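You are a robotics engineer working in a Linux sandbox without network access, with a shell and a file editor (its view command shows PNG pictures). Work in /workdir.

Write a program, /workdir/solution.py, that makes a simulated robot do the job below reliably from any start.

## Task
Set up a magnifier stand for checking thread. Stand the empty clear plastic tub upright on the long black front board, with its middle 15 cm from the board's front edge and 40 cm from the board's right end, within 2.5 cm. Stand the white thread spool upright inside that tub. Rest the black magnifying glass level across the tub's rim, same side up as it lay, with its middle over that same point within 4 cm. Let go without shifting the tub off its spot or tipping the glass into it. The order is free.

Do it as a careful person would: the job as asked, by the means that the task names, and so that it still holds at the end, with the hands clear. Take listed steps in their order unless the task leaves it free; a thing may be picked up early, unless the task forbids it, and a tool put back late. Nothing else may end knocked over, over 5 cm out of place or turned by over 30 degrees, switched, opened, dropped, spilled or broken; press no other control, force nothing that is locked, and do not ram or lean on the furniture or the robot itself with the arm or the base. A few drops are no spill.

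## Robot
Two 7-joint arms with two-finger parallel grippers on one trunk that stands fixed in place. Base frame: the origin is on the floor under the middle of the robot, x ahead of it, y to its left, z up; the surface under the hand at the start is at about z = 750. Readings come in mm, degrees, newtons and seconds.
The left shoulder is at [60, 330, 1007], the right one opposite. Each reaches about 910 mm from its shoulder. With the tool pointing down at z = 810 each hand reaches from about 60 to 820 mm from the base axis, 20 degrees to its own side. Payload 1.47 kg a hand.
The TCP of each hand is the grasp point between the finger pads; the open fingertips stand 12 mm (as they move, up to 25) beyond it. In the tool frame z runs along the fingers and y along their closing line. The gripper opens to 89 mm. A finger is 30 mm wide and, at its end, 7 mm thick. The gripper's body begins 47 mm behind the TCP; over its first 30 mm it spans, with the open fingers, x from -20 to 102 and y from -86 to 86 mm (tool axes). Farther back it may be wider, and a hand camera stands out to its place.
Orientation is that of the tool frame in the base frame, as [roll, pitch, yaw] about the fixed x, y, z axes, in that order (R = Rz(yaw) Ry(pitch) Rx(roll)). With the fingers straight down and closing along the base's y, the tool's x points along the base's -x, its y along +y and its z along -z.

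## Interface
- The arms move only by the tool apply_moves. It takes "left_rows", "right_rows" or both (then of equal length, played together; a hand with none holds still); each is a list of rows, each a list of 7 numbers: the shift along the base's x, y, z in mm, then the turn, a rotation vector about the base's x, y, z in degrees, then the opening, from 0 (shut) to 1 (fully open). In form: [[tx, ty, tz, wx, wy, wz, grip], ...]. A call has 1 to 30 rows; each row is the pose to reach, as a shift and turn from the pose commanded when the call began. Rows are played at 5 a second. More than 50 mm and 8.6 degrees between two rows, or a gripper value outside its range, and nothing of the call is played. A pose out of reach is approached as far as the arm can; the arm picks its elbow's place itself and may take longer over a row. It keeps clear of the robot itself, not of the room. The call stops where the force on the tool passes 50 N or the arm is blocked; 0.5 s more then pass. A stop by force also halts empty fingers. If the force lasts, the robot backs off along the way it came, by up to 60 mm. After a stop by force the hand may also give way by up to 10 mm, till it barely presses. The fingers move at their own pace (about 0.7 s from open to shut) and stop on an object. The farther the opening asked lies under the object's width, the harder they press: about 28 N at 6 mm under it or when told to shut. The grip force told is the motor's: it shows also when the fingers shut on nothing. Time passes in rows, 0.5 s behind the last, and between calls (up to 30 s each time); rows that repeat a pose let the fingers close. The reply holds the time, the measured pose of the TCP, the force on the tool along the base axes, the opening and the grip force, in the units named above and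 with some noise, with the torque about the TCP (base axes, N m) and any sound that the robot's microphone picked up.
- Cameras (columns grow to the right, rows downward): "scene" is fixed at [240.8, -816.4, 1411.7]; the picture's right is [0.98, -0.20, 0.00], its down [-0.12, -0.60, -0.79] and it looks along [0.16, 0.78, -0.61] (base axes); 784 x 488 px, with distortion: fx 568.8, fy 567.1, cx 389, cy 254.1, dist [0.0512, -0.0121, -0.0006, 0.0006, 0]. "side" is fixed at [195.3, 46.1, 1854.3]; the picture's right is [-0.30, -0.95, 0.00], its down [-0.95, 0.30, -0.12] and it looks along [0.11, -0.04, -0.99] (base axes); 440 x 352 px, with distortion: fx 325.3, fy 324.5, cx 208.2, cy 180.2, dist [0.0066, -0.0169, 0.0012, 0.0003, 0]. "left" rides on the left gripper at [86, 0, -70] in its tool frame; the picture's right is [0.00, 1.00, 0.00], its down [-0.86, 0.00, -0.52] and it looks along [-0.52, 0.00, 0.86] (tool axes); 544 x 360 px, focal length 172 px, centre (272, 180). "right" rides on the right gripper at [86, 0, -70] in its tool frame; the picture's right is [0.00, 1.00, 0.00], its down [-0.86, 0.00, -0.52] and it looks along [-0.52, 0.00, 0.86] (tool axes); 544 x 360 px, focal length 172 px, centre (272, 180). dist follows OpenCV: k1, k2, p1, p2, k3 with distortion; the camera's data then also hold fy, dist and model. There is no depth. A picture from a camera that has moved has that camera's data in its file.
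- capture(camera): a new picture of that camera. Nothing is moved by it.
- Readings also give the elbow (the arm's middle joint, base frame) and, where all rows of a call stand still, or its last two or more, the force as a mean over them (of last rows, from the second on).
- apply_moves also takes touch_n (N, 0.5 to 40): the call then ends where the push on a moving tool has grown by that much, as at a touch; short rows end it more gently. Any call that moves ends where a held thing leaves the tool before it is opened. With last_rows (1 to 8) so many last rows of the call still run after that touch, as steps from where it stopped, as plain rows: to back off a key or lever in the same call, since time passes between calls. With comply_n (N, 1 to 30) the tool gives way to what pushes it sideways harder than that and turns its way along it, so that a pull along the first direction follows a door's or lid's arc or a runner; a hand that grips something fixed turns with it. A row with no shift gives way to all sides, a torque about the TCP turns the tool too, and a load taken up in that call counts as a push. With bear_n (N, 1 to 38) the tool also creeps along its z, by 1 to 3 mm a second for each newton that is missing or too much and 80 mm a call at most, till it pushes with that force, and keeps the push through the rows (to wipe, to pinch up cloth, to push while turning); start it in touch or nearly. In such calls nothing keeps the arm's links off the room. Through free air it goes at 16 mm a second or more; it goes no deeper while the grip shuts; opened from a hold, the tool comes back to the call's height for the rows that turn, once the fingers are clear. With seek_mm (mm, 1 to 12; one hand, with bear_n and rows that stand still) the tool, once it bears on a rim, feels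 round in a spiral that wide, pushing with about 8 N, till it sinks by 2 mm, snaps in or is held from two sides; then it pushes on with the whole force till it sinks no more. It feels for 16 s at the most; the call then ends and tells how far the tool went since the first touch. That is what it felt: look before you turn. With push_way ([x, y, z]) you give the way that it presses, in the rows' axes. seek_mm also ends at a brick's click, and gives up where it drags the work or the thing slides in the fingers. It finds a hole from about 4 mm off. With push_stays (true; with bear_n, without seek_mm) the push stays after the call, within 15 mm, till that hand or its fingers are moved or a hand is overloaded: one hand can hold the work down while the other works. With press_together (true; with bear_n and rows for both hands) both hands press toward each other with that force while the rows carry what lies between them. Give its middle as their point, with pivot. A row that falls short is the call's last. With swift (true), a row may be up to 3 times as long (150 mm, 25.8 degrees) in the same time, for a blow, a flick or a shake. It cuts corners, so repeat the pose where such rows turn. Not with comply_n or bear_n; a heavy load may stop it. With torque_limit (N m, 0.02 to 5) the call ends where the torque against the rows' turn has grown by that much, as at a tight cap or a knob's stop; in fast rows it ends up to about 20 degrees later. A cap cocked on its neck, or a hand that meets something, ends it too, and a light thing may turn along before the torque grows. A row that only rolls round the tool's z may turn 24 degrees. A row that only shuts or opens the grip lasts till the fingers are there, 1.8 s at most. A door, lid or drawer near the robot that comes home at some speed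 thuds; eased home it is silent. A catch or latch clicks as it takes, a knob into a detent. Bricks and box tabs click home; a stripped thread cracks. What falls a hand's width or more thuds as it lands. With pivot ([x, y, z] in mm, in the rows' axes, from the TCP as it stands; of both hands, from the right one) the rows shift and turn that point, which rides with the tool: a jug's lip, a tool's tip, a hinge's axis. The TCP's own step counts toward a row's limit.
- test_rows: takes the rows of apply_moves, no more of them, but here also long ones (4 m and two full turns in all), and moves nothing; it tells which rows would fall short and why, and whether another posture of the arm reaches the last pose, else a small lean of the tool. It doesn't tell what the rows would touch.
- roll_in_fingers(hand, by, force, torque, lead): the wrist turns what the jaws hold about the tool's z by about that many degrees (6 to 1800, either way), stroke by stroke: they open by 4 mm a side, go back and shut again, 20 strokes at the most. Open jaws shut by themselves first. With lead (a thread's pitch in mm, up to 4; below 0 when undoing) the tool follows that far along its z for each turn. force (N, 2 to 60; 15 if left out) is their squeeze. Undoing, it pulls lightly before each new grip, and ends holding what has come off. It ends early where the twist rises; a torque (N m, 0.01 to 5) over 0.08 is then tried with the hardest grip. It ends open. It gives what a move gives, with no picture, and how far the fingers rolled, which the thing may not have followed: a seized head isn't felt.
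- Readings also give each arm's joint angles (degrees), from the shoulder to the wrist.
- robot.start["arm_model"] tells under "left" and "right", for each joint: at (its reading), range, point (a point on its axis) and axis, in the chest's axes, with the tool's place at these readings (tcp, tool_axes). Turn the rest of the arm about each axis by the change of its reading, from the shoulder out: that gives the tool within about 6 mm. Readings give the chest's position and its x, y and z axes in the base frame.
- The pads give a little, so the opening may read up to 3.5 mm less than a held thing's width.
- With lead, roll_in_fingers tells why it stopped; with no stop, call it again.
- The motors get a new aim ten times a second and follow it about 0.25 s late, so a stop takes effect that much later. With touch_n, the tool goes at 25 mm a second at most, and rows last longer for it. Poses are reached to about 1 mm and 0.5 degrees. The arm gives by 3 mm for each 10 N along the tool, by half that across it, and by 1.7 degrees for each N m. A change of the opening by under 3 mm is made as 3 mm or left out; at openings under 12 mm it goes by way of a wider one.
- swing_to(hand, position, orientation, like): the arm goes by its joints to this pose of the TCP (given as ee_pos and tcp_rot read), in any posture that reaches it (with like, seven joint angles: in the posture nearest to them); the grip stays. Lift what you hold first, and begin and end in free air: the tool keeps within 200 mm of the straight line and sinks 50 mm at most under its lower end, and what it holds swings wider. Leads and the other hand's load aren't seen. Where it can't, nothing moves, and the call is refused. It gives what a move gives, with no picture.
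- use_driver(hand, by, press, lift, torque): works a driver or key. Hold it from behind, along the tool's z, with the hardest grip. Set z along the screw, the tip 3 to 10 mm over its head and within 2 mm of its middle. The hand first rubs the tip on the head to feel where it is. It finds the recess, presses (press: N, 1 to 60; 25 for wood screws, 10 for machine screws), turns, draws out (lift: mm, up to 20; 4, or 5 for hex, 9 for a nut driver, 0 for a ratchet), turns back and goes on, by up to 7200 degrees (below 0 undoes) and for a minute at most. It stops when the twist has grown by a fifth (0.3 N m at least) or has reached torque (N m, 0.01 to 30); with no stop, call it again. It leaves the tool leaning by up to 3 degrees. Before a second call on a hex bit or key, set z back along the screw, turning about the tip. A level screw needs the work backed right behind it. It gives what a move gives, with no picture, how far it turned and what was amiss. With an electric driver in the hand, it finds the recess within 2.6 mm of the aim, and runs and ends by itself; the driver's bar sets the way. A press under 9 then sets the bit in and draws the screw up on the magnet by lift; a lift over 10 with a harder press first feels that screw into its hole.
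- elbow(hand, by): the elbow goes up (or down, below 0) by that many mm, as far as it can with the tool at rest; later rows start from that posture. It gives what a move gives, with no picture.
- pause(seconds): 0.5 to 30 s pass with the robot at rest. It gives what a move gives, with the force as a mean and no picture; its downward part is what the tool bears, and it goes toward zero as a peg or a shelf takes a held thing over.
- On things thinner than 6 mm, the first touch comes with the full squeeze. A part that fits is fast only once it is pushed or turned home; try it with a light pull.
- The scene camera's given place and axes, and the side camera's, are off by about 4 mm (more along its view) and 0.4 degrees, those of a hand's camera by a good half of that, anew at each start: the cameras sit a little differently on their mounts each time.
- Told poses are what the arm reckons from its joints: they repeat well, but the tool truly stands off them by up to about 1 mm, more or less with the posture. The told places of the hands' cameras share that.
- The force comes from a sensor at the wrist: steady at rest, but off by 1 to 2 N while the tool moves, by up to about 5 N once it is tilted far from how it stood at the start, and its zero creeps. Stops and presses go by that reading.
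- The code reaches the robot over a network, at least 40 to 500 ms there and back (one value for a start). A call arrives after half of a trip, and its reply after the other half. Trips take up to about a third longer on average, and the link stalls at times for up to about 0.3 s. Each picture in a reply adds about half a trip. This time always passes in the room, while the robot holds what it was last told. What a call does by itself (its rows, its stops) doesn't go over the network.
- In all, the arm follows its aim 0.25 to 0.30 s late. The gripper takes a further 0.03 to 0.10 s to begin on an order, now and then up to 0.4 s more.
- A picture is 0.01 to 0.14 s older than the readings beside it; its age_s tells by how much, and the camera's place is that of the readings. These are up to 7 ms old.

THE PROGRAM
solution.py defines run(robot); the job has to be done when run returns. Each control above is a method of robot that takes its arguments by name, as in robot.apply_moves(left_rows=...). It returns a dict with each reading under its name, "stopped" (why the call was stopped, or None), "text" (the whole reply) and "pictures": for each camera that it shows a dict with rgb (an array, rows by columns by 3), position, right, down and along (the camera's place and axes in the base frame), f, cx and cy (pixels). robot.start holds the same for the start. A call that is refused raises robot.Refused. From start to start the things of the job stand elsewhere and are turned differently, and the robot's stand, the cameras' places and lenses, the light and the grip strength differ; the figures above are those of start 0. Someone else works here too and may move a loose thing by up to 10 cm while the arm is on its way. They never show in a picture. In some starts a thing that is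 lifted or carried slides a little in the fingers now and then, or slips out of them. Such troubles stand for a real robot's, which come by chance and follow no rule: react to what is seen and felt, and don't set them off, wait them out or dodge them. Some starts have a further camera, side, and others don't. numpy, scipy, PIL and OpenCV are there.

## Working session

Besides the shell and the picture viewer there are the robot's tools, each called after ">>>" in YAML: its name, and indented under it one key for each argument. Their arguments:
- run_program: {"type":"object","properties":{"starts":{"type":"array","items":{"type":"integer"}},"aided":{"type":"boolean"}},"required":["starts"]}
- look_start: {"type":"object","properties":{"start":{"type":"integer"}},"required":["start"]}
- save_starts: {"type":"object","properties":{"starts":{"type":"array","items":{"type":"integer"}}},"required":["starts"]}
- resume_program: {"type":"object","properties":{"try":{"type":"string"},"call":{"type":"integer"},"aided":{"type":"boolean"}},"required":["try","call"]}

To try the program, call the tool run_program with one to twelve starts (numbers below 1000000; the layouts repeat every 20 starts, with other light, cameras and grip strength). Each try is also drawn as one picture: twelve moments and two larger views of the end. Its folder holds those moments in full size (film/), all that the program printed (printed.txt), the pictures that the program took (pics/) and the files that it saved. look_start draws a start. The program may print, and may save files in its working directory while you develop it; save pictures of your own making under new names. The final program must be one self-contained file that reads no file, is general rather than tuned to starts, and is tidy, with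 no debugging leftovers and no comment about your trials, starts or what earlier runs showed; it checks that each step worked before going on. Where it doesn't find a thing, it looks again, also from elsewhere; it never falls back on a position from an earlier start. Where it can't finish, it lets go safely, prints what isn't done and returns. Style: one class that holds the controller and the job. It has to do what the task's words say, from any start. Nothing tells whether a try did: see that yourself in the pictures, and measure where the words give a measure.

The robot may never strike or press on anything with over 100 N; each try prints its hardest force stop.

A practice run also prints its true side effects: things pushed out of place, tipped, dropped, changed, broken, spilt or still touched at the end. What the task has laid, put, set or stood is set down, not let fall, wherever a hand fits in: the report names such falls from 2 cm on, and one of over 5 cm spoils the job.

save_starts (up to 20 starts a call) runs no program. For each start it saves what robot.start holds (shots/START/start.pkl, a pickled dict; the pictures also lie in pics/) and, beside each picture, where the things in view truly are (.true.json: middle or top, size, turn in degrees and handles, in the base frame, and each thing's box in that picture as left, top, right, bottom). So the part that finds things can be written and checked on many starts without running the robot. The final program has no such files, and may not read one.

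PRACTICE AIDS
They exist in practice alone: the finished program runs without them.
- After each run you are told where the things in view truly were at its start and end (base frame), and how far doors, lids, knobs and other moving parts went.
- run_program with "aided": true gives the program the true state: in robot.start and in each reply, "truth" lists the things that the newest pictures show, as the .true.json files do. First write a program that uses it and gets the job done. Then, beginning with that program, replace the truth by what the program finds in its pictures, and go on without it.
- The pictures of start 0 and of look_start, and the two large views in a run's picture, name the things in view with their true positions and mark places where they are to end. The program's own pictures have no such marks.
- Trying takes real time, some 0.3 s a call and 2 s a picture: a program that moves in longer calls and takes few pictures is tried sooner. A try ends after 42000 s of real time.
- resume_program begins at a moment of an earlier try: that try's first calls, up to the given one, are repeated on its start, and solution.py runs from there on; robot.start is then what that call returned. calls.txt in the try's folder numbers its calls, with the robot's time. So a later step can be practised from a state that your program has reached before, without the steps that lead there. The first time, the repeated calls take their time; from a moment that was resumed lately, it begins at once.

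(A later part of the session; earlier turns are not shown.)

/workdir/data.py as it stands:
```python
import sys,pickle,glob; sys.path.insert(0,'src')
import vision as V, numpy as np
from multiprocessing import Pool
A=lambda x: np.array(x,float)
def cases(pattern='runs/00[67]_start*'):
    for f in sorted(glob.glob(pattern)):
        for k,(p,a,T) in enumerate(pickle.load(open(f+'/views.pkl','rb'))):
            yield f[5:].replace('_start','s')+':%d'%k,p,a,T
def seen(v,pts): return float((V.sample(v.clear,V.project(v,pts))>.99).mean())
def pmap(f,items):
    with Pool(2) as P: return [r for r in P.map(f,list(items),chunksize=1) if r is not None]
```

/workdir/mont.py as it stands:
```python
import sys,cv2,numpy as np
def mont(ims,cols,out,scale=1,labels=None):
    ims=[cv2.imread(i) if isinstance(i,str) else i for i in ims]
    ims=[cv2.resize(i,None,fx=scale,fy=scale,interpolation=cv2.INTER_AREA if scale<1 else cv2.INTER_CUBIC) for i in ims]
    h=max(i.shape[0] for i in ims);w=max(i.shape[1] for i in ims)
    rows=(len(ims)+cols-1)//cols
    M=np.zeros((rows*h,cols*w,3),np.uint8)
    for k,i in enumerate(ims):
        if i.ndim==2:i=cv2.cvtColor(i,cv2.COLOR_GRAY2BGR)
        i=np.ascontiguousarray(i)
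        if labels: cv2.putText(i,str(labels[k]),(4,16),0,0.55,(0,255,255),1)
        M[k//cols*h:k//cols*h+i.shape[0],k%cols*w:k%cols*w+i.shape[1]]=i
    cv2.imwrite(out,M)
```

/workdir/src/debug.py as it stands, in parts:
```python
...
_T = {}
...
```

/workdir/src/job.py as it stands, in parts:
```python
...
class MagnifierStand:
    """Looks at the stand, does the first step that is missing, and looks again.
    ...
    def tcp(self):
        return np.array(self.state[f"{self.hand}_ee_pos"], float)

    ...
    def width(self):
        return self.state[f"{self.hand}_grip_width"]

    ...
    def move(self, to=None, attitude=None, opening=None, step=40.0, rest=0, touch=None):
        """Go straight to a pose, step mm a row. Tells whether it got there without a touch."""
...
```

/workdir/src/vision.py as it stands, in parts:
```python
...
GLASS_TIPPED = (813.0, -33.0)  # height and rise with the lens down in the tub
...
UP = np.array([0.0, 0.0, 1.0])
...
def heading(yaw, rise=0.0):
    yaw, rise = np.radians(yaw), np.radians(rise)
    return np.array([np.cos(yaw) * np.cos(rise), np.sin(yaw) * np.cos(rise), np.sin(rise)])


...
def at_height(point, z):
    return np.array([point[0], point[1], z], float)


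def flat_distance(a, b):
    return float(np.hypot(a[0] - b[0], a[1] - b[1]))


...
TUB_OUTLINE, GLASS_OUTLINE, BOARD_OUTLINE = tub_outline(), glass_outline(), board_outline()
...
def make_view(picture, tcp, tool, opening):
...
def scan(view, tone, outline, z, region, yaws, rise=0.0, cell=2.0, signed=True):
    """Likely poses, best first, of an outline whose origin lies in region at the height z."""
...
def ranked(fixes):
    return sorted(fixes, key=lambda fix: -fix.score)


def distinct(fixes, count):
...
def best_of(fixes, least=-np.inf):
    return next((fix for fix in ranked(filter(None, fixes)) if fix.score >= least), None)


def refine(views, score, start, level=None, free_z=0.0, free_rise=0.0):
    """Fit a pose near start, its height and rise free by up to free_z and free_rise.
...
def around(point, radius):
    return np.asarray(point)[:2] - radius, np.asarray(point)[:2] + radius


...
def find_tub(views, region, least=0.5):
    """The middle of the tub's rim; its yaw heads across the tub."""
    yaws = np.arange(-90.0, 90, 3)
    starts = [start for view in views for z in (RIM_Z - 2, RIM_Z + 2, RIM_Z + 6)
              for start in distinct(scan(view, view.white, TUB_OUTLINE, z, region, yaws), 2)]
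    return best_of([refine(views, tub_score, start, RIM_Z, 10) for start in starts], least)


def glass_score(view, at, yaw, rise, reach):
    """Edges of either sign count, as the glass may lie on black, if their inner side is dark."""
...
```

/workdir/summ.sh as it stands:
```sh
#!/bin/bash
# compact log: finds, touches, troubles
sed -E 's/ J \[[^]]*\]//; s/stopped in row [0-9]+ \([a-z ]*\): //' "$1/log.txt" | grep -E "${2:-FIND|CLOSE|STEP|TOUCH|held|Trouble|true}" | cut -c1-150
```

```bash
cd /workdir; awk '/STEP place_glass/{f=1} f' runs/009_start8/log.txt | sed -E 's/ J \[[^]]*\]//; s/stopped in row [0-9]+ \([a-z ]*\): //' | grep -E -B2 -A1 'Trouble|TOUCH|CLOSE' | grep -v '^--' | cut -c1-160; for s in 2 10 13 3 12; do ./summ.sh runs/009_start$s 'CLOSE|glass\(2\) \[' | awk '{for(i=1;i<=NF;i++) if($i=="score") printf "%s %s %s=%s; ", $1,$2,$3,$(i+1)} END{print ""}'; done
```

```text
71 L 148.7 [656.1, 51.2, 789.2] [180.0, 0.1, 179.8] F [0.1, -0.1, -0.1] w 50.0  
72 capture left view 20
    CLOSE d=1 glass(1) [669.6  52.6 772. ] yaw -0.1 rise 1 score 0.48 err [-0.4  2.6  0. ]
73 L 151.1 [656.1, 51.2, 789.5] [180.0, 0.1, 179.7] F [0.1, -0.2, 0.0] w 19.7  
74 L 152.9 [655.8, 51.8, 805.9] [180.0, 0.1, 179.8] F [0.1, -0.1, -0.2] w 6.1 the held thing left the tool 
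        true glass [668.0, 51.0, 772.0] 0.0 0
Trouble: the load slipped out of the fingers.
STEP let_go
93 L 202.0 [655.0, 53.4, 788.4] [179.8, 0.2, 179.2] F [0.0, -0.2, 0.0] w 49.6  
94 capture left view 26
    CLOSE d=2 glass(1) [671.3  53.1 772. ] yaw -1.1 rise -1 score 0.36 err [3.3 2.1 0. ]
95 L 204.2 [655.1, 53.3, 788.6] [179.8, 0.2, 179.2] F [0.2, -0.2, -0.1] w 19.7  
96 L 205.7 [654.5, 52.8, 804.9] [179.8, 0.2, 179.2] F [0.3, -0.1, -0.1] w 4.8 the held thing left the tool 
        true glass [667.0, 53.0, 772.0] -2.0 0
Trouble: the load slipped out of the fingers.
STEP let_go
    FIND glass(1) [ 474.6 -211.5  813. ] yaw -82.8 rise -27 score 0.21 err [-192.4 -264.5   41. ]
110 L 240.7 [454.0, -176.4, 947.1] [-179.7, 14.0, -84.0] F [0.3, 0.5, 0.1] w 49.6  
Trouble: the left hand fell short of its aim.
STEP let_go
126 L 283.4 [653.0, 55.9, 789.3] [179.9, 0.1, 178.0] F [0.2, -0.2, -0.2] w 49.6  
127 capture left view 35
    CLOSE d=1 glass(1) [666.5  55.3 772. ] yaw -1.7 rise 1 score 0.49 err [-0.5  2.3  0. ]
128 L 285.6 [653.0, 55.8, 789.3] [180.0, 0.1, 178.0] F [0.2, -0.3, 0.0] w 19.7  
130 L 289.3 [571.1, 61.1, 805.2] [180.0, 0.4, 178.5] F [-0.2, -0.1, 0.0] w 6.8 the held thing left the tool 
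        true glass [630.0, 58.0, 772.0] -3.0 0
Trouble: the load slipped out of the fingers.
STEP let_go
147 L 332.7 [614.7, 61.5, 789.5] [179.9, -0.2, 176.8] F [0.0, -0.3, -0.2] w 49.6  
148 capture left view 40
    CLOSE d=0 glass(1) [629.1  60.5 772. ] yaw -2.9 rise 2 score 0.44 err [-0.9  2.5  0. ]
149 L 335.7 [615.0, 61.4, 789.9] [179.9, -0.2, 176.8] F [-0.3, 0.0, 1.9] w 20.1  
151 L 338.8 [527.5, 65.7, 804.7] [179.9, -0.1, 177.9] F [-0.1, -0.1, -0.2] w 6.5 the held thing left the tool 
        true glass [592.0, 62.0, 772.0] -3.0 0
Trouble: the load slipped out of the fingers.
STEP let_go
168 L 379.4 [576.0, 64.7, 789.4] [179.9, 0.0, 176.2] F [0.0, -0.3, -0.1] w 49.6  
169 capture left view 45
    CLOSE d=1 glass(1) [590.4  64.6 772. ] yaw -2.8 rise 2 score 0.38 err [-1.6  2.6  0. ]
170 L 381.6 [576.1, 64.8, 789.8] [179.9, 0.0, 176.2] F [0.0, -0.2, -0.1] w 20.1  
        true glass [401.0, -91.0, 845.0] -1.0 1
    FIND tub(1) [399.1 -88.5 816. ] yaw 0.1 rise 0 score 0.68 err [-0.9  2.5  0. ]
178 L 396.2 [384.4, -91.1, 842.6] [179.9, -0.2, 180.0] F [-0.1, -0.1, 0.0] w 20.1 TOUCH 
        true glass [400.0, -92.0, 825.0] -1.0 0
CLOSE d=1 tub(1)=0.63; CLOSE d=2 spool(1)=0.67; CLOSE d=1 glass(1)=0.43; FIND glass(2) [459.8=0.27; 
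CLOSE d=4 tub(1)=0.73; CLOSE d=8 spool(1)=0.17; CLOSE d=2 spool(1)=0.74; CLOSE d=2 glass(1)=0.44; FIND glass(2) [451.5=0.31; 
CLOSE d=1 tub(1)=0.69; CLOSE d=3 spool(1)=0.85; CLOSE d=1 glass(1)=0.47; FIND glass(2) [390.5=0.35; 
CLOSE d=1 tub(1)=0.62; CLOSE d=2 spool(1)=0.84; CLOSE d=1 glass(1)=0.39; FIND glass(2) [398.9=0.21; 
CLOSE d=2 tub(1)=0.66; CLOSE d=1 spool(1)=0.87; CLOSE d=1 glass(1)=0.38; FIND glass(2) [355.7=0.28; 
```

```bash
cd /workdir; sed -n '70,76p;128,131p' runs/009_start8/calls.txt | cut -c1-260; ls runs/009_start8 runs/009_start8/film; cat > t1.py <<'EOF'
from data import *
from vision import *
from mont import mont
C=list(cases('runs/009_start8'))
ims=[];L=[]
for k in (20,26,40,45,46):
    n,p,a,T=C[k]; im=np.ascontiguousarray(p['rgb'][:,:,::-1]); h,w=im.shape[:2]
    ims.append((255*(im[:,w//2-110:w//2+110]/255.)**0.7).astype(np.uint8)); L.append(n)
mont(ims,5,'v/a.png',1.4,L)
EOF
python t1.py
```

```text
70 144.5 s apply_moves
71 148.7 s apply_moves
72 149.0 s capture
73 151.1 s apply_moves
74 152.9 s apply_moves
75 154.5 s apply_moves
76 156.3 s apply_moves
128 285.6 s apply_moves
129 287.8 s apply_moves
130 289.3 s apply_moves
131 290.9 s apply_moves
runs/009_start8:
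calls.txt
film
film.png
log.txt
pics
printed.txt
solution.py
views.pkl

runs/009_start8/film:
00_0s.png
01_19s.png
02_49s.png
03_70s.png
04_90s.png
05_114s.png
06_151s.png
07_191s.png
08_232s.png
09_279s.png
10_364s.png
11_423s.png
```

View /workdir/v/a.png

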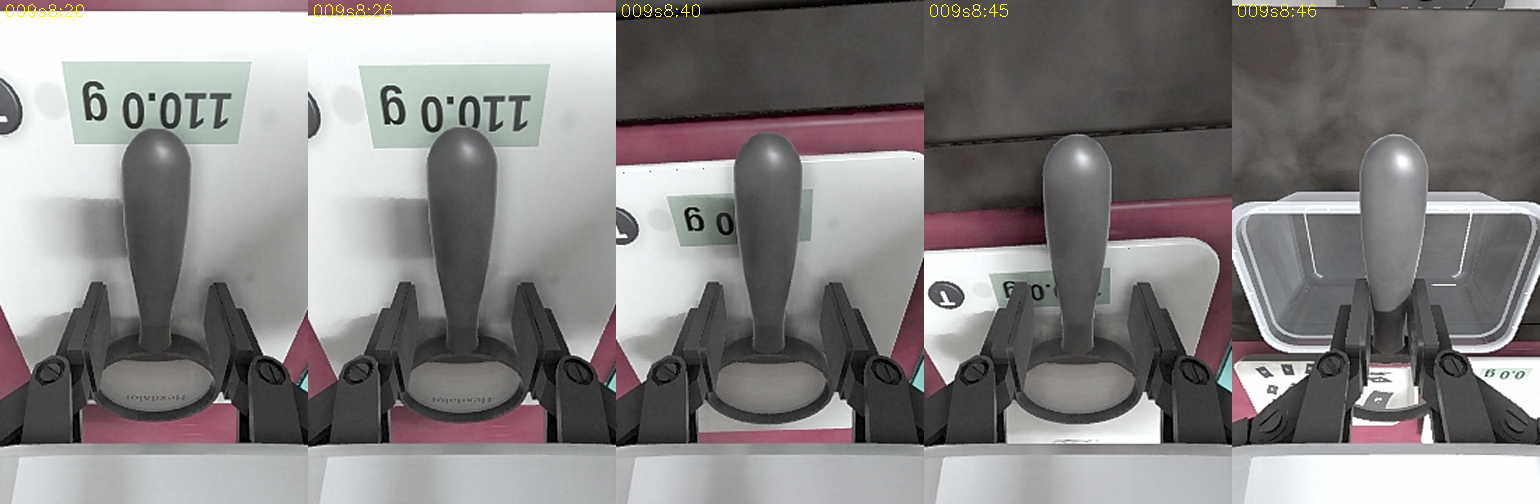

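```bash
cd /workdir; for r in 009_start8 008_start11 009_start13 009_start2 009_start10 009_start3 009_start12 008_start2 008_start10; do echo $r; sed -E 's/ J \[[^]]*\]//; s/stopped in row [0-9]+ \([a-z ]*\): //' runs/$r/log.txt | python3 -c "
import sys,re
out=[];pw={}
for l in sys.stdin:
    m=re.match(r'(\d+) ([LR]) ([\d.]+) \[(.*?)\] .* w ([\d.]+)(.*)',l)
    if m:
        z=float(m[4].split(',')[2]); w=float(m[5])
        if pw.get(m[2],89)-w>15 and w<32: out.append('grip z%.1f w%.1f'%(z,w))
        if 'TOUCH' in l: out.append('touch z%.1f w%.1f;'%(z,w))
        pw[m[2]]=w
    if l.startswith('Trouble') and 'slipped' in l: out.append('SLIP;')
print('   ',' '.join(out))"; done; grep -n "true spool\|true tub" runs/009_start8/log.txt | head -20
```

```text
009_start8
    grip z814.0 w4.4 touch z814.3 w4.4; grip z788.1 w27.2 touch z791.9 w27.2; grip z789.5 w19.7 SLIP; grip z788.6 w19.7 SLIP; grip z789.3 w19.7 SLIP; grip z789.9 w20.1 SLIP; grip z789.8 w20.1 touch z842.6 w20.1;
008_start11
    grip z813.1 w4.4 touch z813.0 w4.4; grip z788.7 w27.2 touch z795.2 w27.2; grip z789.6 w20.3 SLIP; grip z789.3 w20.3 touch z842.1 w20.3;
009_start13
    grip z814.4 w4.3 touch z814.7 w4.3; grip z789.0 w27.2 touch z792.3 w27.2; grip z789.8 w20.3 touch z842.1 w20.0;
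009_start2
    grip z813.9 w4.3 touch z813.9 w4.3; grip z788.2 w27.3 touch z792.1 w27.3; grip z789.3 w19.5 touch z841.9 w19.5;
009_start10
    grip z814.5 w4.3 touch z808.0 w3.9; grip z789.2 w27.3 touch z792.8 w27.3; grip z790.0 w19.9 touch z842.5 w19.5;
009_start3
    grip z813.8 w4.4 touch z814.1 w4.4; grip z788.6 w27.2 touch z792.4 w27.2; grip z789.3 w19.2 touch z841.6 w19.2;
009_start12
    grip z814.2 w4.4 touch z814.2 w4.4; grip z788.3 w27.3 touch z792.2 w27.3; grip z789.7 w19.9 touch z842.3 w19.5;
008_start2
    grip z814.2 w4.3 touch z814.2 w4.3; grip z788.4 w27.3 touch z792.6 w27.3;
008_start10
    grip z814.2 w4.3 touch z814.4 w4.3; grip z789.4 w27.3 touch z793.4 w27.3;
1:        true tub [460.0, 216.0, 783.0] 0.0 0
3:        true spool [360.0, -349.0, 771.0] -180.0 0
44:        true tub [460.0, 216.0, 784.0] -1.0 1
46:        true tub [460.0, 216.0, 799.0] -1.0 1
48:        true tub [400.0, -90.0, 800.0] 0.0 1
50:        true tub [400.0, -91.0, 784.0] 0.0 1
52:        true tub [400.0, -91.0, 783.0] 0.0 0
76:        true spool [360.0, -350.0, 772.0] -180.0 0
78:        true spool [360.0, -350.0, 788.0] -180.0 0
80:        true spool [377.0, -233.0, 787.0] -172.0 0
82:        true spool [378.0, -235.0, 858.0] -172.0 0
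84:        true spool [400.0, -91.0, 857.0] -169.0 0
86:        true spool [399.0, -92.0, 858.0] -169.0 0
90:        true spool [399.0, -92.0, 806.0] -169.0 0
92:        true spool [399.0, -92.0, 775.0] -169.0 0
```

```bash
cd /workdir; cat > src/exp.py <<'EOF'

def _exp(self):
    A=lambda x:np.array(x,float)
    self.hand='left'; self.opening=50
    def raw(to=None,opening=None,step=6,rest=0,att=None,touch=None):
        try: self.move(to,att,opening,step,rest,touch)
        except Trouble as t: pass
        g=_T['glass']; return (A(g[0])-self.tcp()).round(1).tolist()+[g[2],self.width(),self.state['left_grasp_force'],self.state['left_wrist_torque'][1]]
    self.robot.capture(camera='left')
    for trial,(u,z,shut) in enumerate([(-14,789.5,6),(-14,789.5,0),(-14,788.3,0),(-22,788.3,0),(-30,788.3,0),(-6,788.3,0),(-14,789.5,6),(-14,788.3,0),(-22,788.3,0),(-14,789.5,6),(-22,788.3,0),(-14,789.5,6)]):
        g,y=A(_T['glass'][0]),_T['glass'][1]
        at=at_height(g+u*heading(y),z)
        raw(at+5*UP,46,att=(y,0,0)); raw(at,step=2,rest=1)
        out=[raw(opening=shut,rest=2)]
        for d in ((0,0,16),(0,35,16),(0,-35,16),(0,0,16)):
            out.append(raw(at_height((670+u,50+d[1]),z+d[2]),step=6 if len(out)==1 else 20))
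            if self.width()<12: break
        print('EXP',trial,u,z,shut,*out,sep=' | ')
        if self.width()>12: raw(at_height(self.tcp(),z),step=3,touch=3)
        raw(opening=46,rest=1); raw(self.tcp()+15*UP)
MagnifierStand.run=_exp
EOF
cat src/vision.py src/job.py src/debug.py src/exp.py > solution.py
```

```text
(no output)
```

>>> resume_program:
  try: "009_start8"
  call: 72
  aided: true

```text
start 8: the program ran to its end; ended at 313 s after 107 calls; force stops 0; side effects: none; picture: runs/010_start8/film.png
truly, at the start (base frame, mm): weighing tub middle [460.0, 216.0, 783.0], turned 0.0 degrees; dark front board top [375.0, 355.0, 750.0], turned -90.0 degrees; thread spool middle [360.0, -349.0, 771.0], turned -180.0 degrees; empty tub top [460.0, 216.0, 754.0], turned 0.0 degrees; magnifying glass middle [670.0, 50.0, 772.0], turned 0.0 degrees; kitchen scale tare button middle [569.0, -5.0, 764.0], slid to -0.0 (shut 0.0, open 2.0); size label middle [581.0, -185.0, 749.0], turned -16.0 degrees; size label middle [582.0, -215.0, 749.0], turned 0.0 degrees; size label middle [586.0, -154.0, 749.0], turned 21.0 degrees; size label middle [581.0, -125.0, 749.0], turned 26.0 degrees; size label middle [588.0, -245.0, 749.0], turned 20.0 degrees; size label middle [587.0, -95.0, 749.0], turned 19.0 degrees; size label middle [622.0, -215.0, 749.0], turned -34.0 degrees; size label middle [626.0, -186.0, 749.0], turned 1.0 degrees; sorting tray middle [625.0, -170.0, 753.0], turned -90.0 degrees; size label middle [625.0, -154.0, 749.0], turned -2.0 degrees
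truly, at the end (base frame, mm): weighing tub middle [400.0, -91.0, 783.0], turned 0.0 degrees; dark front board top [375.0, 355.0, 750.0], turned -90.0 degrees; thread spool middle [399.0, -92.0, 775.0], turned -169.0 degrees; empty tub top [400.0, -91.0, 754.0], turned 0.0 degrees; magnifying glass middle [670.0, 49.0, 772.0], turned -3.0 degrees; kitchen scale middle [655.0, 50.0, 754.0], turned -90.0 degrees; kitchen scale tare button middle [569.0, -5.0, 764.0], slid to -0.0 (shut 0.0, open 2.0); size label middle [662.0, -95.0, 749.0], turned 23.0 degrees; size label middle [630.0, -95.0, 749.0], turned -20.0 degrees; size label middle [587.0, -95.0, 749.0], turned 19.0 degrees; size label middle [665.0, -124.0, 749.0], turned 27.0 degrees; size label middle [626.0, -124.0, 749.0], turned -32.0 degrees; size label middle [581.0, -125.0, 749.0], turned 26.0 degrees; size label middle [670.0, -155.0, 749.0], turned 10.0 degrees; size label middle [625.0, -154.0, 749.0], turned -2.0 degrees; size label middle [586.0, -154.0, 749.0], turned 21.0 degrees
truly, parts that move: kitchen scale tare button slides from 0 (shut) to 2 (open) mm: -0 at the start, -0 to -0 on the way, -0 at the end
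```

```bash
cd /workdir; grep -E 'EXP|Error|line' runs/010_start8/log.txt | sed 's/, /,/g' | cut -c1-260
```

```text
EXP | 0 | -14 | 789.5 | 6 | [14.5,0.1,-17.5,0,19.7,28.5,0.01] | [12.5,-0.6,-34.0,0,19.7,0.0,0.03] | [12.4,-5.5,-33.6,0,5.4,0.0,0.06]
EXP | 1 | -14 | 789.5 | 0 | [14.8,-0.3,-16.9,0,20.1,27.7,0.03] | [12.3,0.3,-34.5,0,0.0,22.2,0.03]
EXP | 2 | -14 | 788.3 | 0 | [14.7,0.1,-17.0,0,20.1,27.8,0.02] | [15.0,-0.4,-17.0,0,20.1,28.3,0.09] | [14.8,-8.7,-32.4,0,0.0,20.2,0.05]
EXP | 3 | -22 | 788.3 | 0 | [21.5,-0.8,-16.3,0,21.1,27.8,0.01] | [20.6,2.2,-32.1,0,0.0,23.1,0.01]
EXP | 4 | -30 | 788.3 | 0 | [30.1,-1.8,-16.5,0,22.8,27.8,0.04] | [30.3,-2.4,-16.4,0,22.8,27.6,0.03] | [30.5,-1.7,-16.2,0,22.8,27.8,0.03] | [29.9,-2.1,-16.9,0,22.8,28.0,0.07] | [29.6,-1.8,-16.7,0,22.8,27.6,0.07]
EXP | 5 | -6 | 788.3 | 0 | [5.3,-0.5,-17.0,0,18.0,28.2,-0.07] | [5.7,-0.6,-17.2,0,18.0,28.0,0.07] | [5.1,-0.7,-17.2,0,18.0,28.4,0.02] | [5.8,-0.5,-17.0,0,18.0,27.9,0.04] | [5.2,-0.6,-16.9,0,18.0,27.6,0.0]
EXP | 6 | -14 | 789.5 | 6 | [13.7,-0.8,-17.8,0,19.7,27.9,-0.01] | [13.9,-0.9,-17.8,0,19.7,28.4,-0.02] | [13.7,-0.3,-17.7,0,19.7,28.1,0.05] | [14.0,-0.4,-17.2,0,19.7,27.7,0.05] | [13.9,-0.9,-18.3,0,19.7,27.2,0.1]
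EXP | 7 | -14 | 788.3 | 0 | [13.6,-0.5,-16.4,0,19.7,27.7,0.03] | [14.3,-0.4,-16.6,0,19.7,28.3,0.08] | [13.7,-0.5,-16.6,0,19.7,27.7,0.02] | [13.9,-1.0,-16.6,0,19.7,27.4,0.09] | [14.2,-0.7,-16.3,1,19.7,27.9,0.09]
EXP | 8 | -22 | 788.3 | 0 | [22.3,-1.0,-16.6,0,21.1,28.0,0.02] | [21.4,-1.1,-16.4,0,21.1,28.1,0.09] | [22.0,-0.8,-16.3,0,21.1,27.9,0.05] | [21.4,-0.5,-16.4,0,21.1,28.0,0.07] | [22.2,-1.2,-16.7,0,21.1,27.8,0.04]
EXP | 9 | -14 | 789.5 | 6 | [13.8,-0.6,-18.0,0,19.7,27.9,0.02] | [12.8,-0.9,-18.3,0,19.7,27.9,0.08] | [13.7,-0.2,-18.1,0,19.7,27.3,0.04] | [13.0,-0.8,-17.7,0,19.7,27.8,0.09] | [13.3,-0.6,-17.8,0,19.7,27.6,0.07]
EXP | 10 | -22 | 788.3 | 0 | [22.1,-1.0,-15.9,1,21.1,27.9,0.19] | [21.6,-1.5,-16.0,1,21.1,27.7,0.07] | [21.6,-1.8,-16.1,1,21.1,28.1,0.06] | [21.1,-1.6,-15.8,1,21.1,28.3,0.03] | [21.7,-1.8,-15.3,1,21.1,28.1,0.13]
EXP | 11 | -14 | 789.5 | 6 | [14.2,-1.2,-17.5,0,20.1,27.6,-0.01] | [13.9,-0.9,-19.5,4,19.7,28.3,0.04] | [14.1,-0.9,-19.0,4,19.7,28.0,-0.01] | [13.8,-0.3,-19.0,4,19.7,27.7,0.05] | [13.6,-1.0,-19.3,4,19.7,28.0,0.03]
```

```bash
cd /workdir; cat > offp.py <<'EOF'
from data import *
from vision import *
def pairs(pat):
    C=list(cases(pat))
    for c,d in zip(C,C[1:]):
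        p,q=c[2][0],d[2][0]
        if abs(p[2]-940)<3 and abs(q[2]-940)<3 and 210<abs(p[1]-q[1])<230 and 'tub' in d[3] and abs((p[1]+q[1])/2-d[3]['tub'][0][1])<40: yield c,d
def one(cd):
    vs=[make_view(c[1],*c[2]) for c in cd]; T=cd[1][3]; t=A(T['tub'][0])
    on='glass' in T and flat_distance(T['glass'][0],t)<60
    tub=find_tub(vs,around(t,100)); out=[]
    for z,rise in ((825,0.),GLASS_TIPPED):
        yaws=np.r_[-24:25:3,156:205:3].astype(float)
        starts=[s for v in vs for s in scan(v,v.light,GLASS_OUTLINE,z,around(t,60),yaws,rise,signed=False)[:300]]
        starts=ranked(s._replace(score=sum(glass_score(v,*s[:3],1.8) for v in vs)) for s in starts)
        f=best_of([refine(vs,glass_score,s,z,12,7) for s in distinct(starts,5)]); out.append(f)
    err=flat_distance(out[0].at,T['glass'][0]) if on else 0
    return cd[0][0],on,round(tub.score,2),[round(f.score,2) for f in out],round(err)
if __name__=='__main__':
    R=pmap(one,pairs(sys.argv[1]))
    for r in R:
        if r[1]: print(r)
    N=A([r[3] for r in R if not r[1]]); print(len(N),'neg level',np.percentile(N[:,0],(50,90,100)),'tipped',np.percentile(N[:,1],(50,90,100)))
EOF
export OMP_NUM_THREADS=1; python offp.py 'runs/009_start*'; for s in 2 3 10; do grep -n -B3 'true' runs/009_start$s/log.txt | grep -A3 -B3 -m1 -E "^[0-9]{2,}.*true (tub|spool)" | sed -E 's/ J \[[^]]*\]//' | cut -c1-130; echo; done 2>/dev/null | head -5; for s in 2 3 10 12 13; do echo $s; grep -E "FIND (tub|spool|glass)\(1\) \[" runs/009_start$s/log.txt | awk '{printf "%s %s %s %s; ", $2,$3,$4,$5}'; echo; done
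```

```text
('009s10:25', True, 0.6, [0.33, 0.15], 2)
('009s12:24', True, 0.56, [0.33, 0.15], 2)
('009s13:22', True, 0.59, [0.32, 0.15], 4)
('009s2:22', True, 0.55, [0.23, 0.16], 4)
('009s3:22', True, 0.6, [0.22, 0.15], 7)
('009s8:47', True, 0.6, [0.28, 0.15], 1)
23 neg level [0.09 0.11 0.12] tipped [0.1  0.12 0.14]
41-27 capture left view 9
42-    CLOSE d=1 tub(1) [436.1 208.8 816. ] yaw -0.1 rise 0 score 0.63 err [4.1 0.8 0. ]
43-28 L 52.5 [491.2, 209.6, 813.9] [169.3, 0.0, -90.2] F [-0.7, 0.2, 1.6] w 4.3  
44:        true tub [435.0, 208.0, 784.0] 0.0 1
45-29 L 53.6 [490.6, 209.8, 830.2] [169.4, 0.0, -90.2] F [-0.4, 0.3, -0.8] w 4.3  
2
tub(1) [433.6 206.4 816.; spool(1) [ 546.5 -243.7; tub(1) [435.4 209.8 816.; spool(1) [ 549.2 -238.4; spool(1) [ 547.3 -238.9; tub(1) [457.2 -95.4 816.; glass(1) [726.4 48.1 765.5]; glass(1) [723.6 47.9 765.5]; tub(1) [454.8 -96. 816.; 
3
tub(1) [412.7 362.8 816.; tub(1) [410.5 367.3 816.; spool(1) [ 356.2 -269.3; spool(1) [ 357.1 -270.; tub(1) [401.6 -88.5 816.; glass(1) [680.8 47.5 765.5]; glass(1) [676.6 48. 765.5]; tub(1) [405. -92.6 816.; 
10
tub(1) [463.4 251.3 816.; tub(1) [466.2 255.7 816.; spool(1) [ 494.8 -283.2; spool(1) [ 494.7 -284.1; spool(1) [ 440.4 -207.; spool(1) [ 438.9 -207.3; tub(1) [451.1 -92.4 816.; glass(1) [724.8 45.4 765.5]; glass(1) [724.1 45.2 765.5]; tub(1) [450.2 -94.2 816.; 
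12
tub(1) [365.9 377.7 816.; tub(1) [366.6 377.5 816.; spool(1) [ 337.1 -373.9; spool(1) [ 337.7 -374.; tub(1) [353.4 -38.7 816.; glass(1) [624.6 100.8 765.5]; glass(1) [622.4 100.3 765.5]; tub(1) [352.4 -38.7 816.; 
13
tub(1) [419.5 180.7 816.; spool(1) [263.3 -89.7 771.5]; tub(1) [423.3 179.6 816.; spool(1) [260. -79.1 764.; spool(1) [264.5 -87.2 771.5]; tub(1) [391. -85. 816.]; glass(1) [671.8 48.7 765.5]; glass(1) [670.3 48.8 765.5]; tub(1) [392. -84.7 816.; 
```

```bash
cd /workdir; ls; wc -l src/*.py; cat src/vision.py
```

```text
base.py
data.py
kin.py
lamp.py
mont.py
off1.py
offg.py
offp.py
offs.py
offt.py
pics
runs
shots
solution.py
src
start0
summ.sh
t1.py
tab.py
v
vis.py
   40 src/collect.py
   67 src/debug.py
   21 src/exp.py
  496 src/job.py
  156 src/job_old.py
  379 src/vision.py
 1159 total
"""Set up a magnifier stand: tub on the board, spool in the tub, magnifying glass across the rim.

Lengths are in mm and angles in degrees, in the robot's base frame. Things are found by fitting
their outlines to the pictures of the hand cameras.
"""
from collections import namedtuple
from functools import partial

import cv2
import numpy as np
from scipy import ndimage, optimize
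from scipy.spatial.transform import Rotation

BOARD_Z = 750.0
SCALE_Z = 763.0
BOARD_DEPTH = 250.0
SPOT_FROM_CORNER = (150.0, 400.0)

TUB_HALF = np.array([58.5, 91.0])
TUB_CORNER = 22.0
TUB_FLANGE = 6.5
TUB_HEIGHT = 66.0
TUB_FLOOR = 4.0
TUB_WALL_SLOPE = 10.7
TUB_WALL_DEPTH = 17.5  # from the rim's outside to the foot of the wall, seen from above
RIM_Z = BOARD_Z + TUB_HEIGHT

SPOOL_RADIUS = 14.0
SPOOL_HALF = 21.5

GLASS_HALF_THICK = 9.0
GLASS_TIPPED = (813.0, -33.0)  # height and rise with the lens down in the tub
LENS_AT = 53.5
LENS_RADII = (37.5, 41.5)
HANDLE_PROFILE = ((-95, -93, -88, -80, -65, -50, -35, -20, -5, 10),
                  (0, 6, 10.5, 12, 12.7, 12.2, 10.5, 9, 8, 8))

UP = np.array([0.0, 0.0, 1.0])

# A picture with its camera. white and light are the logs of its weakest and its strongest colour,
# and clear marks what the hand doesn't hide.
View = namedtuple("View", "eye axes focal centre white light clear")
# A found thing: its middle, the heading and the rise of its own axis, and how well it fits.
Fix = namedtuple("Fix", "at yaw rise score")


# ---------------------------------------------------------------- geometry

def turn(axes, angles):
    return Rotation.from_euler(axes, angles, degrees=True).as_matrix()


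def heading(yaw, rise=0.0):
    yaw, rise = np.radians(yaw), np.radians(rise)
    return np.array([np.cos(yaw) * np.cos(rise), np.sin(yaw) * np.cos(rise), np.sin(rise)])


def wrap(angle, period=360.0):
    return (angle + period / 2) % period - period / 2


def at_height(point, z):
    return np.array([point[0], point[1], z], float)


def flat_distance(a, b):
    return float(np.hypot(a[0] - b[0], a[1] - b[1]))


def tip_length(opening):
    """How far the fingertips stand beyond the TCP at this opening."""
    return float(np.interp(opening, (0, 28, 40, 60, 89), (25, 25, 24, 21, 12)))


def segments(line):
    line = np.asarray(line, float)
    return np.stack([line[:-1], line[1:]], 1)


def closed_line(corners, count):
    """Evenly spaced points round a polygon, the first one repeated at the end."""
    corners = np.vstack([corners, corners[:1]]).astype(float)
    run = np.r_[0, np.cumsum(np.linalg.norm(np.diff(corners, axis=0), axis=1))]
    marks = np.linspace(0, run[-1], count + 1)
    return np.stack([np.interp(marks, run, column) for column in corners.T], 1)


def rounded_box(half, radius, count):
    ways = heading(np.arange(3.0, 360, 6), np.zeros(60)).T
    return closed_line(np.sign(ways) * np.r_[np.asarray(half) - radius, 0] + ways * radius, count)


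def placed(outline, at, yaw, rise=0.0):
    return outline @ turn("yz", (-rise, yaw)).T + at


def tub_gap(tub, points):
    """How far these points lie outside the tub's rim, seen from above; below 0 inside it."""
    local = np.abs((points - tub.at) @ turn("z", tub.yaw))[..., :2] - TUB_HALF + TUB_CORNER
    return np.linalg.norm(np.maximum(local, 0), axis=-1) + np.minimum(local.max(-1), 0) - TUB_CORNER


# Outlines are short segments, directed so that the brighter side is on their left from above.

def tub_outline():
    outer = rounded_box(TUB_HALF, TUB_CORNER, 110)
    inner = rounded_box(TUB_HALF - TUB_FLANGE, TUB_CORNER - TUB_FLANGE, 70)
    return np.vstack([segments(outer), segments(inner[::-1])])


def glass_outline():
    along, width = np.array(HANDLE_PROFILE, float)
    half = np.stack([along, width, 0 * along], 1)
    handle = segments(closed_line(np.vstack([half[::-1] * (1, -1, 1), half[1:]]), 64))
    inner, outer = (rounded_box((r, r), r, 48) + (LENS_AT, 0, 0) for r in LENS_RADII)
    return np.vstack([handle[:-4], segments(inner), segments(outer[::-1])])


def board_outline():
    front = np.linspace((0, 400, 0), (0, 0, 0), 70)
    end = np.linspace((0, 0, 0), (BOARD_DEPTH, 0, 0), 70)
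    return np.vstack([segments(front[::-1]), segments(end[::-1])])


TUB_OUTLINE, GLASS_OUTLINE, BOARD_OUTLINE = tub_outline(), glass_outline(), board_outline()
GLASS_HANDLE = GLASS_OUTLINE[:, 0, 0] < LENS_AT - LENS_RADII[1] - 1
GLASS_SPINE = np.array([(along, across, 0) for along in range(-85, 10, 6) for across in (-4, 4)], float)
GLASS_PARTS = [np.vstack([GLASS_OUTLINE[part, 0] + side * GLASS_HALF_THICK * UP for side in (-1, 1)])
               for part in (GLASS_HANDLE, ~GLASS_HANDLE)]
SPOOL_CORNERS = np.array([(end, SPOOL_RADIUS * np.cos(a), SPOOL_RADIUS * np.sin(a))
                          for end in (-SPOOL_HALF, SPOOL_HALF)
                          for a in np.radians(np.arange(0, 360, 15))])


# ---------------------------------------------------------------- pictures

def make_view(picture, tcp, tool, opening):
    rgb = cv2.GaussianBlur(np.asarray(picture["rgb"], np.float32), (0, 0), 0.7)
    view = View(np.asarray(picture["position"], float),
                np.array([picture["right"], picture["down"], picture["along"]], float),
                np.array([picture["f"], picture.get("fy", picture["f"])], float),
                np.array([picture["cx"], picture["cy"]], float) - 0.5,
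                np.log(rgb.min(2) + 20), np.log(rgb.max(2) + 20),
                np.zeros(rgb.shape[:2], np.float32))
    view.clear[3:int(project(view, tcp + tool @ (26, 0, -47))[1]), 3:-3] = 1
    gap, tip = opening / 2 - 1, tip_length(opening) + 2
    finger = ((gap, tip), (gap + 10, tip), (gap, -35), (gap + 17, -35))
    link = ((gap, -30), (gap + 19, -25), (68, -75), (30, -75))
    return hide(view, [tcp + np.array([(x, side * y, z) for x in (-17, 17) for y, z in part]) @ tool.T
                       for side in (-1, 1) for part in (finger, link)])


def hide(view, bodies):
    """The view without what lies behind these convex bodies, each given by its corners."""
    clear = view.clear.copy()
    for corners in bodies:
        pixels = np.round(project(view, corners)).astype(np.int32)
        cv2.fillConvexPoly(clear, cv2.convexHull(pixels), 0)
    return view._replace(clear=clear)


def project(view, points):
    local = (points - view.eye) @ view.axes.T
    return view.centre + view.focal * local[..., :2] / np.maximum(local[..., 2:], 1.0)


def slide_to(view, points, z):
    """Points moved along their lines of sight to the height z."""
    sight = points - view.eye
    return view.eye + sight * (z - view.eye[2]) / sight[..., 2:]


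def sample(image, pixels):
    return ndimage.map_coordinates(image, (pixels[..., 1], pixels[..., 0]), order=1)


def probe(view, tone, edges, reach):
    """For segments in pixels: the tone left, right, ahead and behind, and whether they are seen."""
    way = edges[:, 1] - edges[:, 0]
    way = way * reach / (np.linalg.norm(way, axis=1, keepdims=True) + 1e-9)
    across = way[:, ::-1] * (1, -1)
    pixels = edges.mean(1) + np.stack([across, -across, way, -way])
    return (*sample(tone, pixels), sample(view.clear, pixels).min(0) > 0.99)


def mean_seen(values, seen, least=0.7):
    """The mean over what is seen, reduced where less than that share is."""
    return float(values[seen].sum() / max(seen.sum(), least * len(seen)))


def edge_score(view, tone, edges, reach, least=0.7):
    bright, dark, _, _, seen = probe(view, tone, edges, reach)
    return mean_seen((bright - dark) / (np.abs(bright - dark) + 0.15), seen, least)


def silhouette(view, edges, thick):
    """Pixels of the outline of a dark thing with sides 2 * thick high (below 0 for a bright
    thing): the top of a side shows on the far side, its foot on the near side."""
    way, sight = edges[:, 1] - edges[:, 0], edges[:, 0] - view.eye
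    away = np.cross(way, sight)[:, 2] / np.linalg.norm(way, axis=1) / np.linalg.norm(sight, axis=1)
    return project(view, edges + thick * np.tanh(4 * away)[:, None, None] * UP)


def climb(score, start, steps):
    """The parameters near start at which score(parameters, reach) peaks, and that peak."""
    best = np.asarray(start, float)
    for reach, scale in ((2.5, 1.0), (1.2, 0.5)):
        simplex = np.vstack([best, best + np.diag(steps) * scale])
        result = optimize.minimize(lambda p: -score(p, reach), best, method="Nelder-Mead",
                                   options={"initial_simplex": simplex, "xatol": 0.2,
                                            "fatol": 2e-3, "maxfev": 60 * len(best)})
        best = result.x
    return best, -float(result.fun)


def plan(view, tone, z, region, pad, cell):
    """The picture redrawn on the level plane at z: cell positions, tone and where it is seen."""
    x, y = (np.arange(low - pad * cell, high + pad * cell, cell) for low, high in zip(*region))
    grid = np.stack(np.meshgrid(x, y, [z], indexing="ij"), -1)[:, :, 0]
    pixels = project(view, grid)
    return grid, sample(tone, pixels), sample(view.clear, pixels) > 0.99


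def peaks(image, size, count):
    rows, columns = np.nonzero((image == ndimage.maximum_filter(image, size)) & (image > 0))
    order = np.argsort(-image[rows, columns])[:count]
    return list(zip(rows[order], columns[order]))


def scan(view, tone, outline, z, region, yaws, rise=0.0, cell=2.0, signed=True):
    """Likely poses, best first, of an outline whose origin lies in region at the height z."""
    middle = at_height(np.mean(region, 0), z)
    shapes = [slide_to(view, placed(outline, middle, yaw, rise), z) - middle for yaw in yaws]
    pad = int(np.abs(shapes).max() / cell) + 2
    grid, flat, seen = plan(view, tone, z, region, pad, cell)
    slope = np.gradient(cv2.GaussianBlur(flat, (0, 0), 0.8))
    slope = (slope[0] + 1j * slope[1]) * ndimage.binary_erosion(seen, iterations=2)
    power, faint = (1, 0.04) if signed else (2, 0.015)
    field = np.exp(1j * power * np.angle(slope)) * np.abs(slope) / (np.abs(slope) + faint)
    field = np.dstack([field.real, field.imag]).astype(np.float32)
    found = []
    for yaw, edges in zip(yaws, shapes):
        way = edges[:, 1] - edges[:, 0]
        normal = power * np.arctan2(way[:, 0], -way[:, 1])
        cells = np.round(edges.mean(1)[:, :2] / cell).astype(int) + pad
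        stencil = np.zeros((2 * pad + 1, 2 * pad + 1, 2), np.float32)
        np.add.at(stencil, tuple(cells.T), np.stack([np.cos(normal), np.sin(normal)], 1))
        match = cv2.matchTemplate(field, stencil, cv2.TM_CCORR)
        found += [Fix(grid[i + pad, j + pad], yaw, rise, match[i, j]) for i, j in peaks(match, 7, 4)]
    return ranked(found)


def ranked(fixes):
    return sorted(fixes, key=lambda fix: -fix.score)


def distinct(fixes, count):
    kept = []
    for fix in fixes:
        if len(kept) < count and all(flat_distance(fix.at, other.at) > 12
                                     or abs(wrap(fix.yaw - other.yaw)) > 10 for other in kept):
            kept.append(fix)
    return kept


def best_of(fixes, least=-np.inf):
    return next((fix for fix in ranked(filter(None, fixes)) if fix.score >= least), None)


def refine(views, score, start, level=None, free_z=0.0, free_rise=0.0):
    """Fit a pose near start, its height and rise free by up to free_z and free_rise.

    Pictures tell a height poorly, so the result is put on the known level.
    """
    middle = views[0]._replace(eye=np.mean([view.eye for view in views], 0))

    def pose(p):
        at = slide_to(middle, at_height(p, start.at[2]), start.at[2] + free_z * np.tanh(p[3] / 8))
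        return at, p[2], start.rise + free_rise * np.tanh(p[4] / 8)
    p, value = climb(lambda p, reach: np.mean([score(view, *pose(p), reach) for view in views]),
                     (*start.at[:2], start.yaw, 0, 0), (3, 3, 2, 3, 3))
    at, yaw, rise = pose(p)
    return Fix(slide_to(middle, at, level or start.at[2]), yaw, rise, value)


def around(point, radius):
    return np.asarray(point)[:2] - radius, np.asarray(point)[:2] + radius


# ---------------------------------------------------------------- finding things

def board_score(view, at, yaw, rise, reach):
    edges = project(view, placed(BOARD_OUTLINE, at, yaw))
    scores = [edge_score(view, view.light, edge, reach) for edge in np.split(edges, 2)]
    return 0.8 * min(scores) + 0.2 * max(scores)


def find_board(view, region):
    """The board's front right corner; its yaw heads from the front edge to the back."""
    starts = scan(view, view.light, BOARD_OUTLINE, BOARD_Z, region, np.arange(-20.0, 21), cell=4.0)
    return best_of([refine([view], board_score, start) for start in distinct(starts, 4)], 0.55)


def tub_score(view, at, yaw, rise, reach):
    return edge_score(view, view.white, silhouette(view, placed(TUB_OUTLINE, at, yaw), -2), reach)


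def find_tub(views, region, least=0.5):
    """The middle of the tub's rim; its yaw heads across the tub."""
    yaws = np.arange(-90.0, 90, 3)
    starts = [start for view in views for z in (RIM_Z - 2, RIM_Z + 2, RIM_Z + 6)
              for start in distinct(scan(view, view.white, TUB_OUTLINE, z, region, yaws), 2)]
    return best_of([refine(views, tub_score, start, RIM_Z, 10) for start in starts], least)


def glass_score(view, at, yaw, rise, reach):
    """Edges of either sign count, as the glass may lie on black, if their inner side is dark."""
    sight = view.eye - at
    if sight @ heading(yaw, rise + 90) < 0.3 * np.linalg.norm(sight):
        return -1.0
    edges = silhouette(view, placed(GLASS_OUTLINE, at, yaw, rise), 4)
    outer, inner, ahead, behind, seen = probe(view, view.light, edges, reach)
    pixels = project(view, placed(GLASS_SPINE, at, yaw, rise))
    spine = sample(view.light, pixels)
    body = min(np.median(spine), np.log(140))
    blotches = np.abs(spine - body) + np.maximum(spine - sample(view.white, pixels) - 0.25, 0)
    across, along = np.abs(outer - inner), np.abs(ahead - behind)
    darkness = np.clip(1 - (np.minimum(inner, outer + 0.5) - body - 0.25) / 0.5, 0, 1)
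    fit = darkness * (across - along) / (across + along + 0.06)
    parts = [mean_seen(fit[part], seen[part]) for part in (GLASS_HANDLE, ~GLASS_HANDLE)]
    return 0.65 * min(parts) + 0.35 * max(parts) - 0.5 * float(blotches.mean())


def find_glass(views, region, z, rise=0.0, least=0.28):
    """The middle of the glass at the height z; its yaw heads from the handle to the lens."""
    yaws = np.arange(-180.0, 180, 3)
    starts = [start for view in views
              for start in scan(view, view.light, GLASS_OUTLINE, z, region, yaws, rise, signed=False)[:300]]
    starts = ranked(start._replace(score=sum(glass_score(view, *start[:3], 1.8) for view in views))
                    for start in starts)
    return best_of([refine(views, glass_score, start, z, 12, 7) for start in distinct(starts, 5)], least)


def find_glass_on_tub(views, region):
    """The glass, level on the rim or tipped into the tub."""
    return best_of(find_glass(views, region, z, rise, 0.2)
                   for z, rise in ((RIM_Z + GLASS_HALF_THICK, 0.0), GLASS_TIPPED))


def spool_score(view, at, yaw, rise, reach):
    pixels = project(view, placed(SPOOL_CORNERS, at, yaw, rise)).astype(np.float32)
    hull = cv2.convexHull(pixels, clockwise=True)[:, 0]
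    return edge_score(view, view.white, segments(closed_line(hull, 48)), reach, 0.5)


def bright_spots(view, region, count):
    """Places in region with something small and white at the spool's height."""
    pad = 20
    grid, flat, seen = plan(view, view.white, BOARD_Z + 20, region, pad, 2.0)
    weight = seen.astype(np.float32)
    near, wide = (cv2.GaussianBlur(flat * weight, (0, 0), blur)
                  / (cv2.GaussianBlur(weight, (0, 0), blur) + 1e-6) for blur in (4, 10))
    spots = peaks(((near - wide) * seen)[pad:-pad, pad:-pad], 11, count)
    return [grid[i + pad, j + pad] for i, j in spots]


def find_spool(views, region, floor=BOARD_Z, least=0.62):
    """The middle of the spool; its rise is 90 if it stands, and 0 if it lies along its yaw."""
    postures = ((SPOOL_HALF, 90.0, (0.0,)), (SPOOL_RADIUS, 0.0, np.arange(0.0, 180, 20)))
    shifts = [np.array([x, y, 0.0]) for x in range(-12, 13, 4) for y in range(-12, 13, 4)]
    spots = [(view, spot) for view in views for spot in bright_spots(view, region, 6)]
    fixes = []
    for height, rise, yaws in postures:
        starts = [Fix(slide_to(view, spot, floor + height) + shift, yaw, rise, 0.0)
                  for view, spot in spots for shift in shifts for yaw in yaws]
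        starts = ranked(start._replace(score=sum(spool_score(view, *start[:3], 2.5) for view in views))
                        for start in starts)
        fixes += [refine(views, spool_score, start, free_z=4) for start in distinct(starts, 5)]
    return best_of(fixes, least)
```

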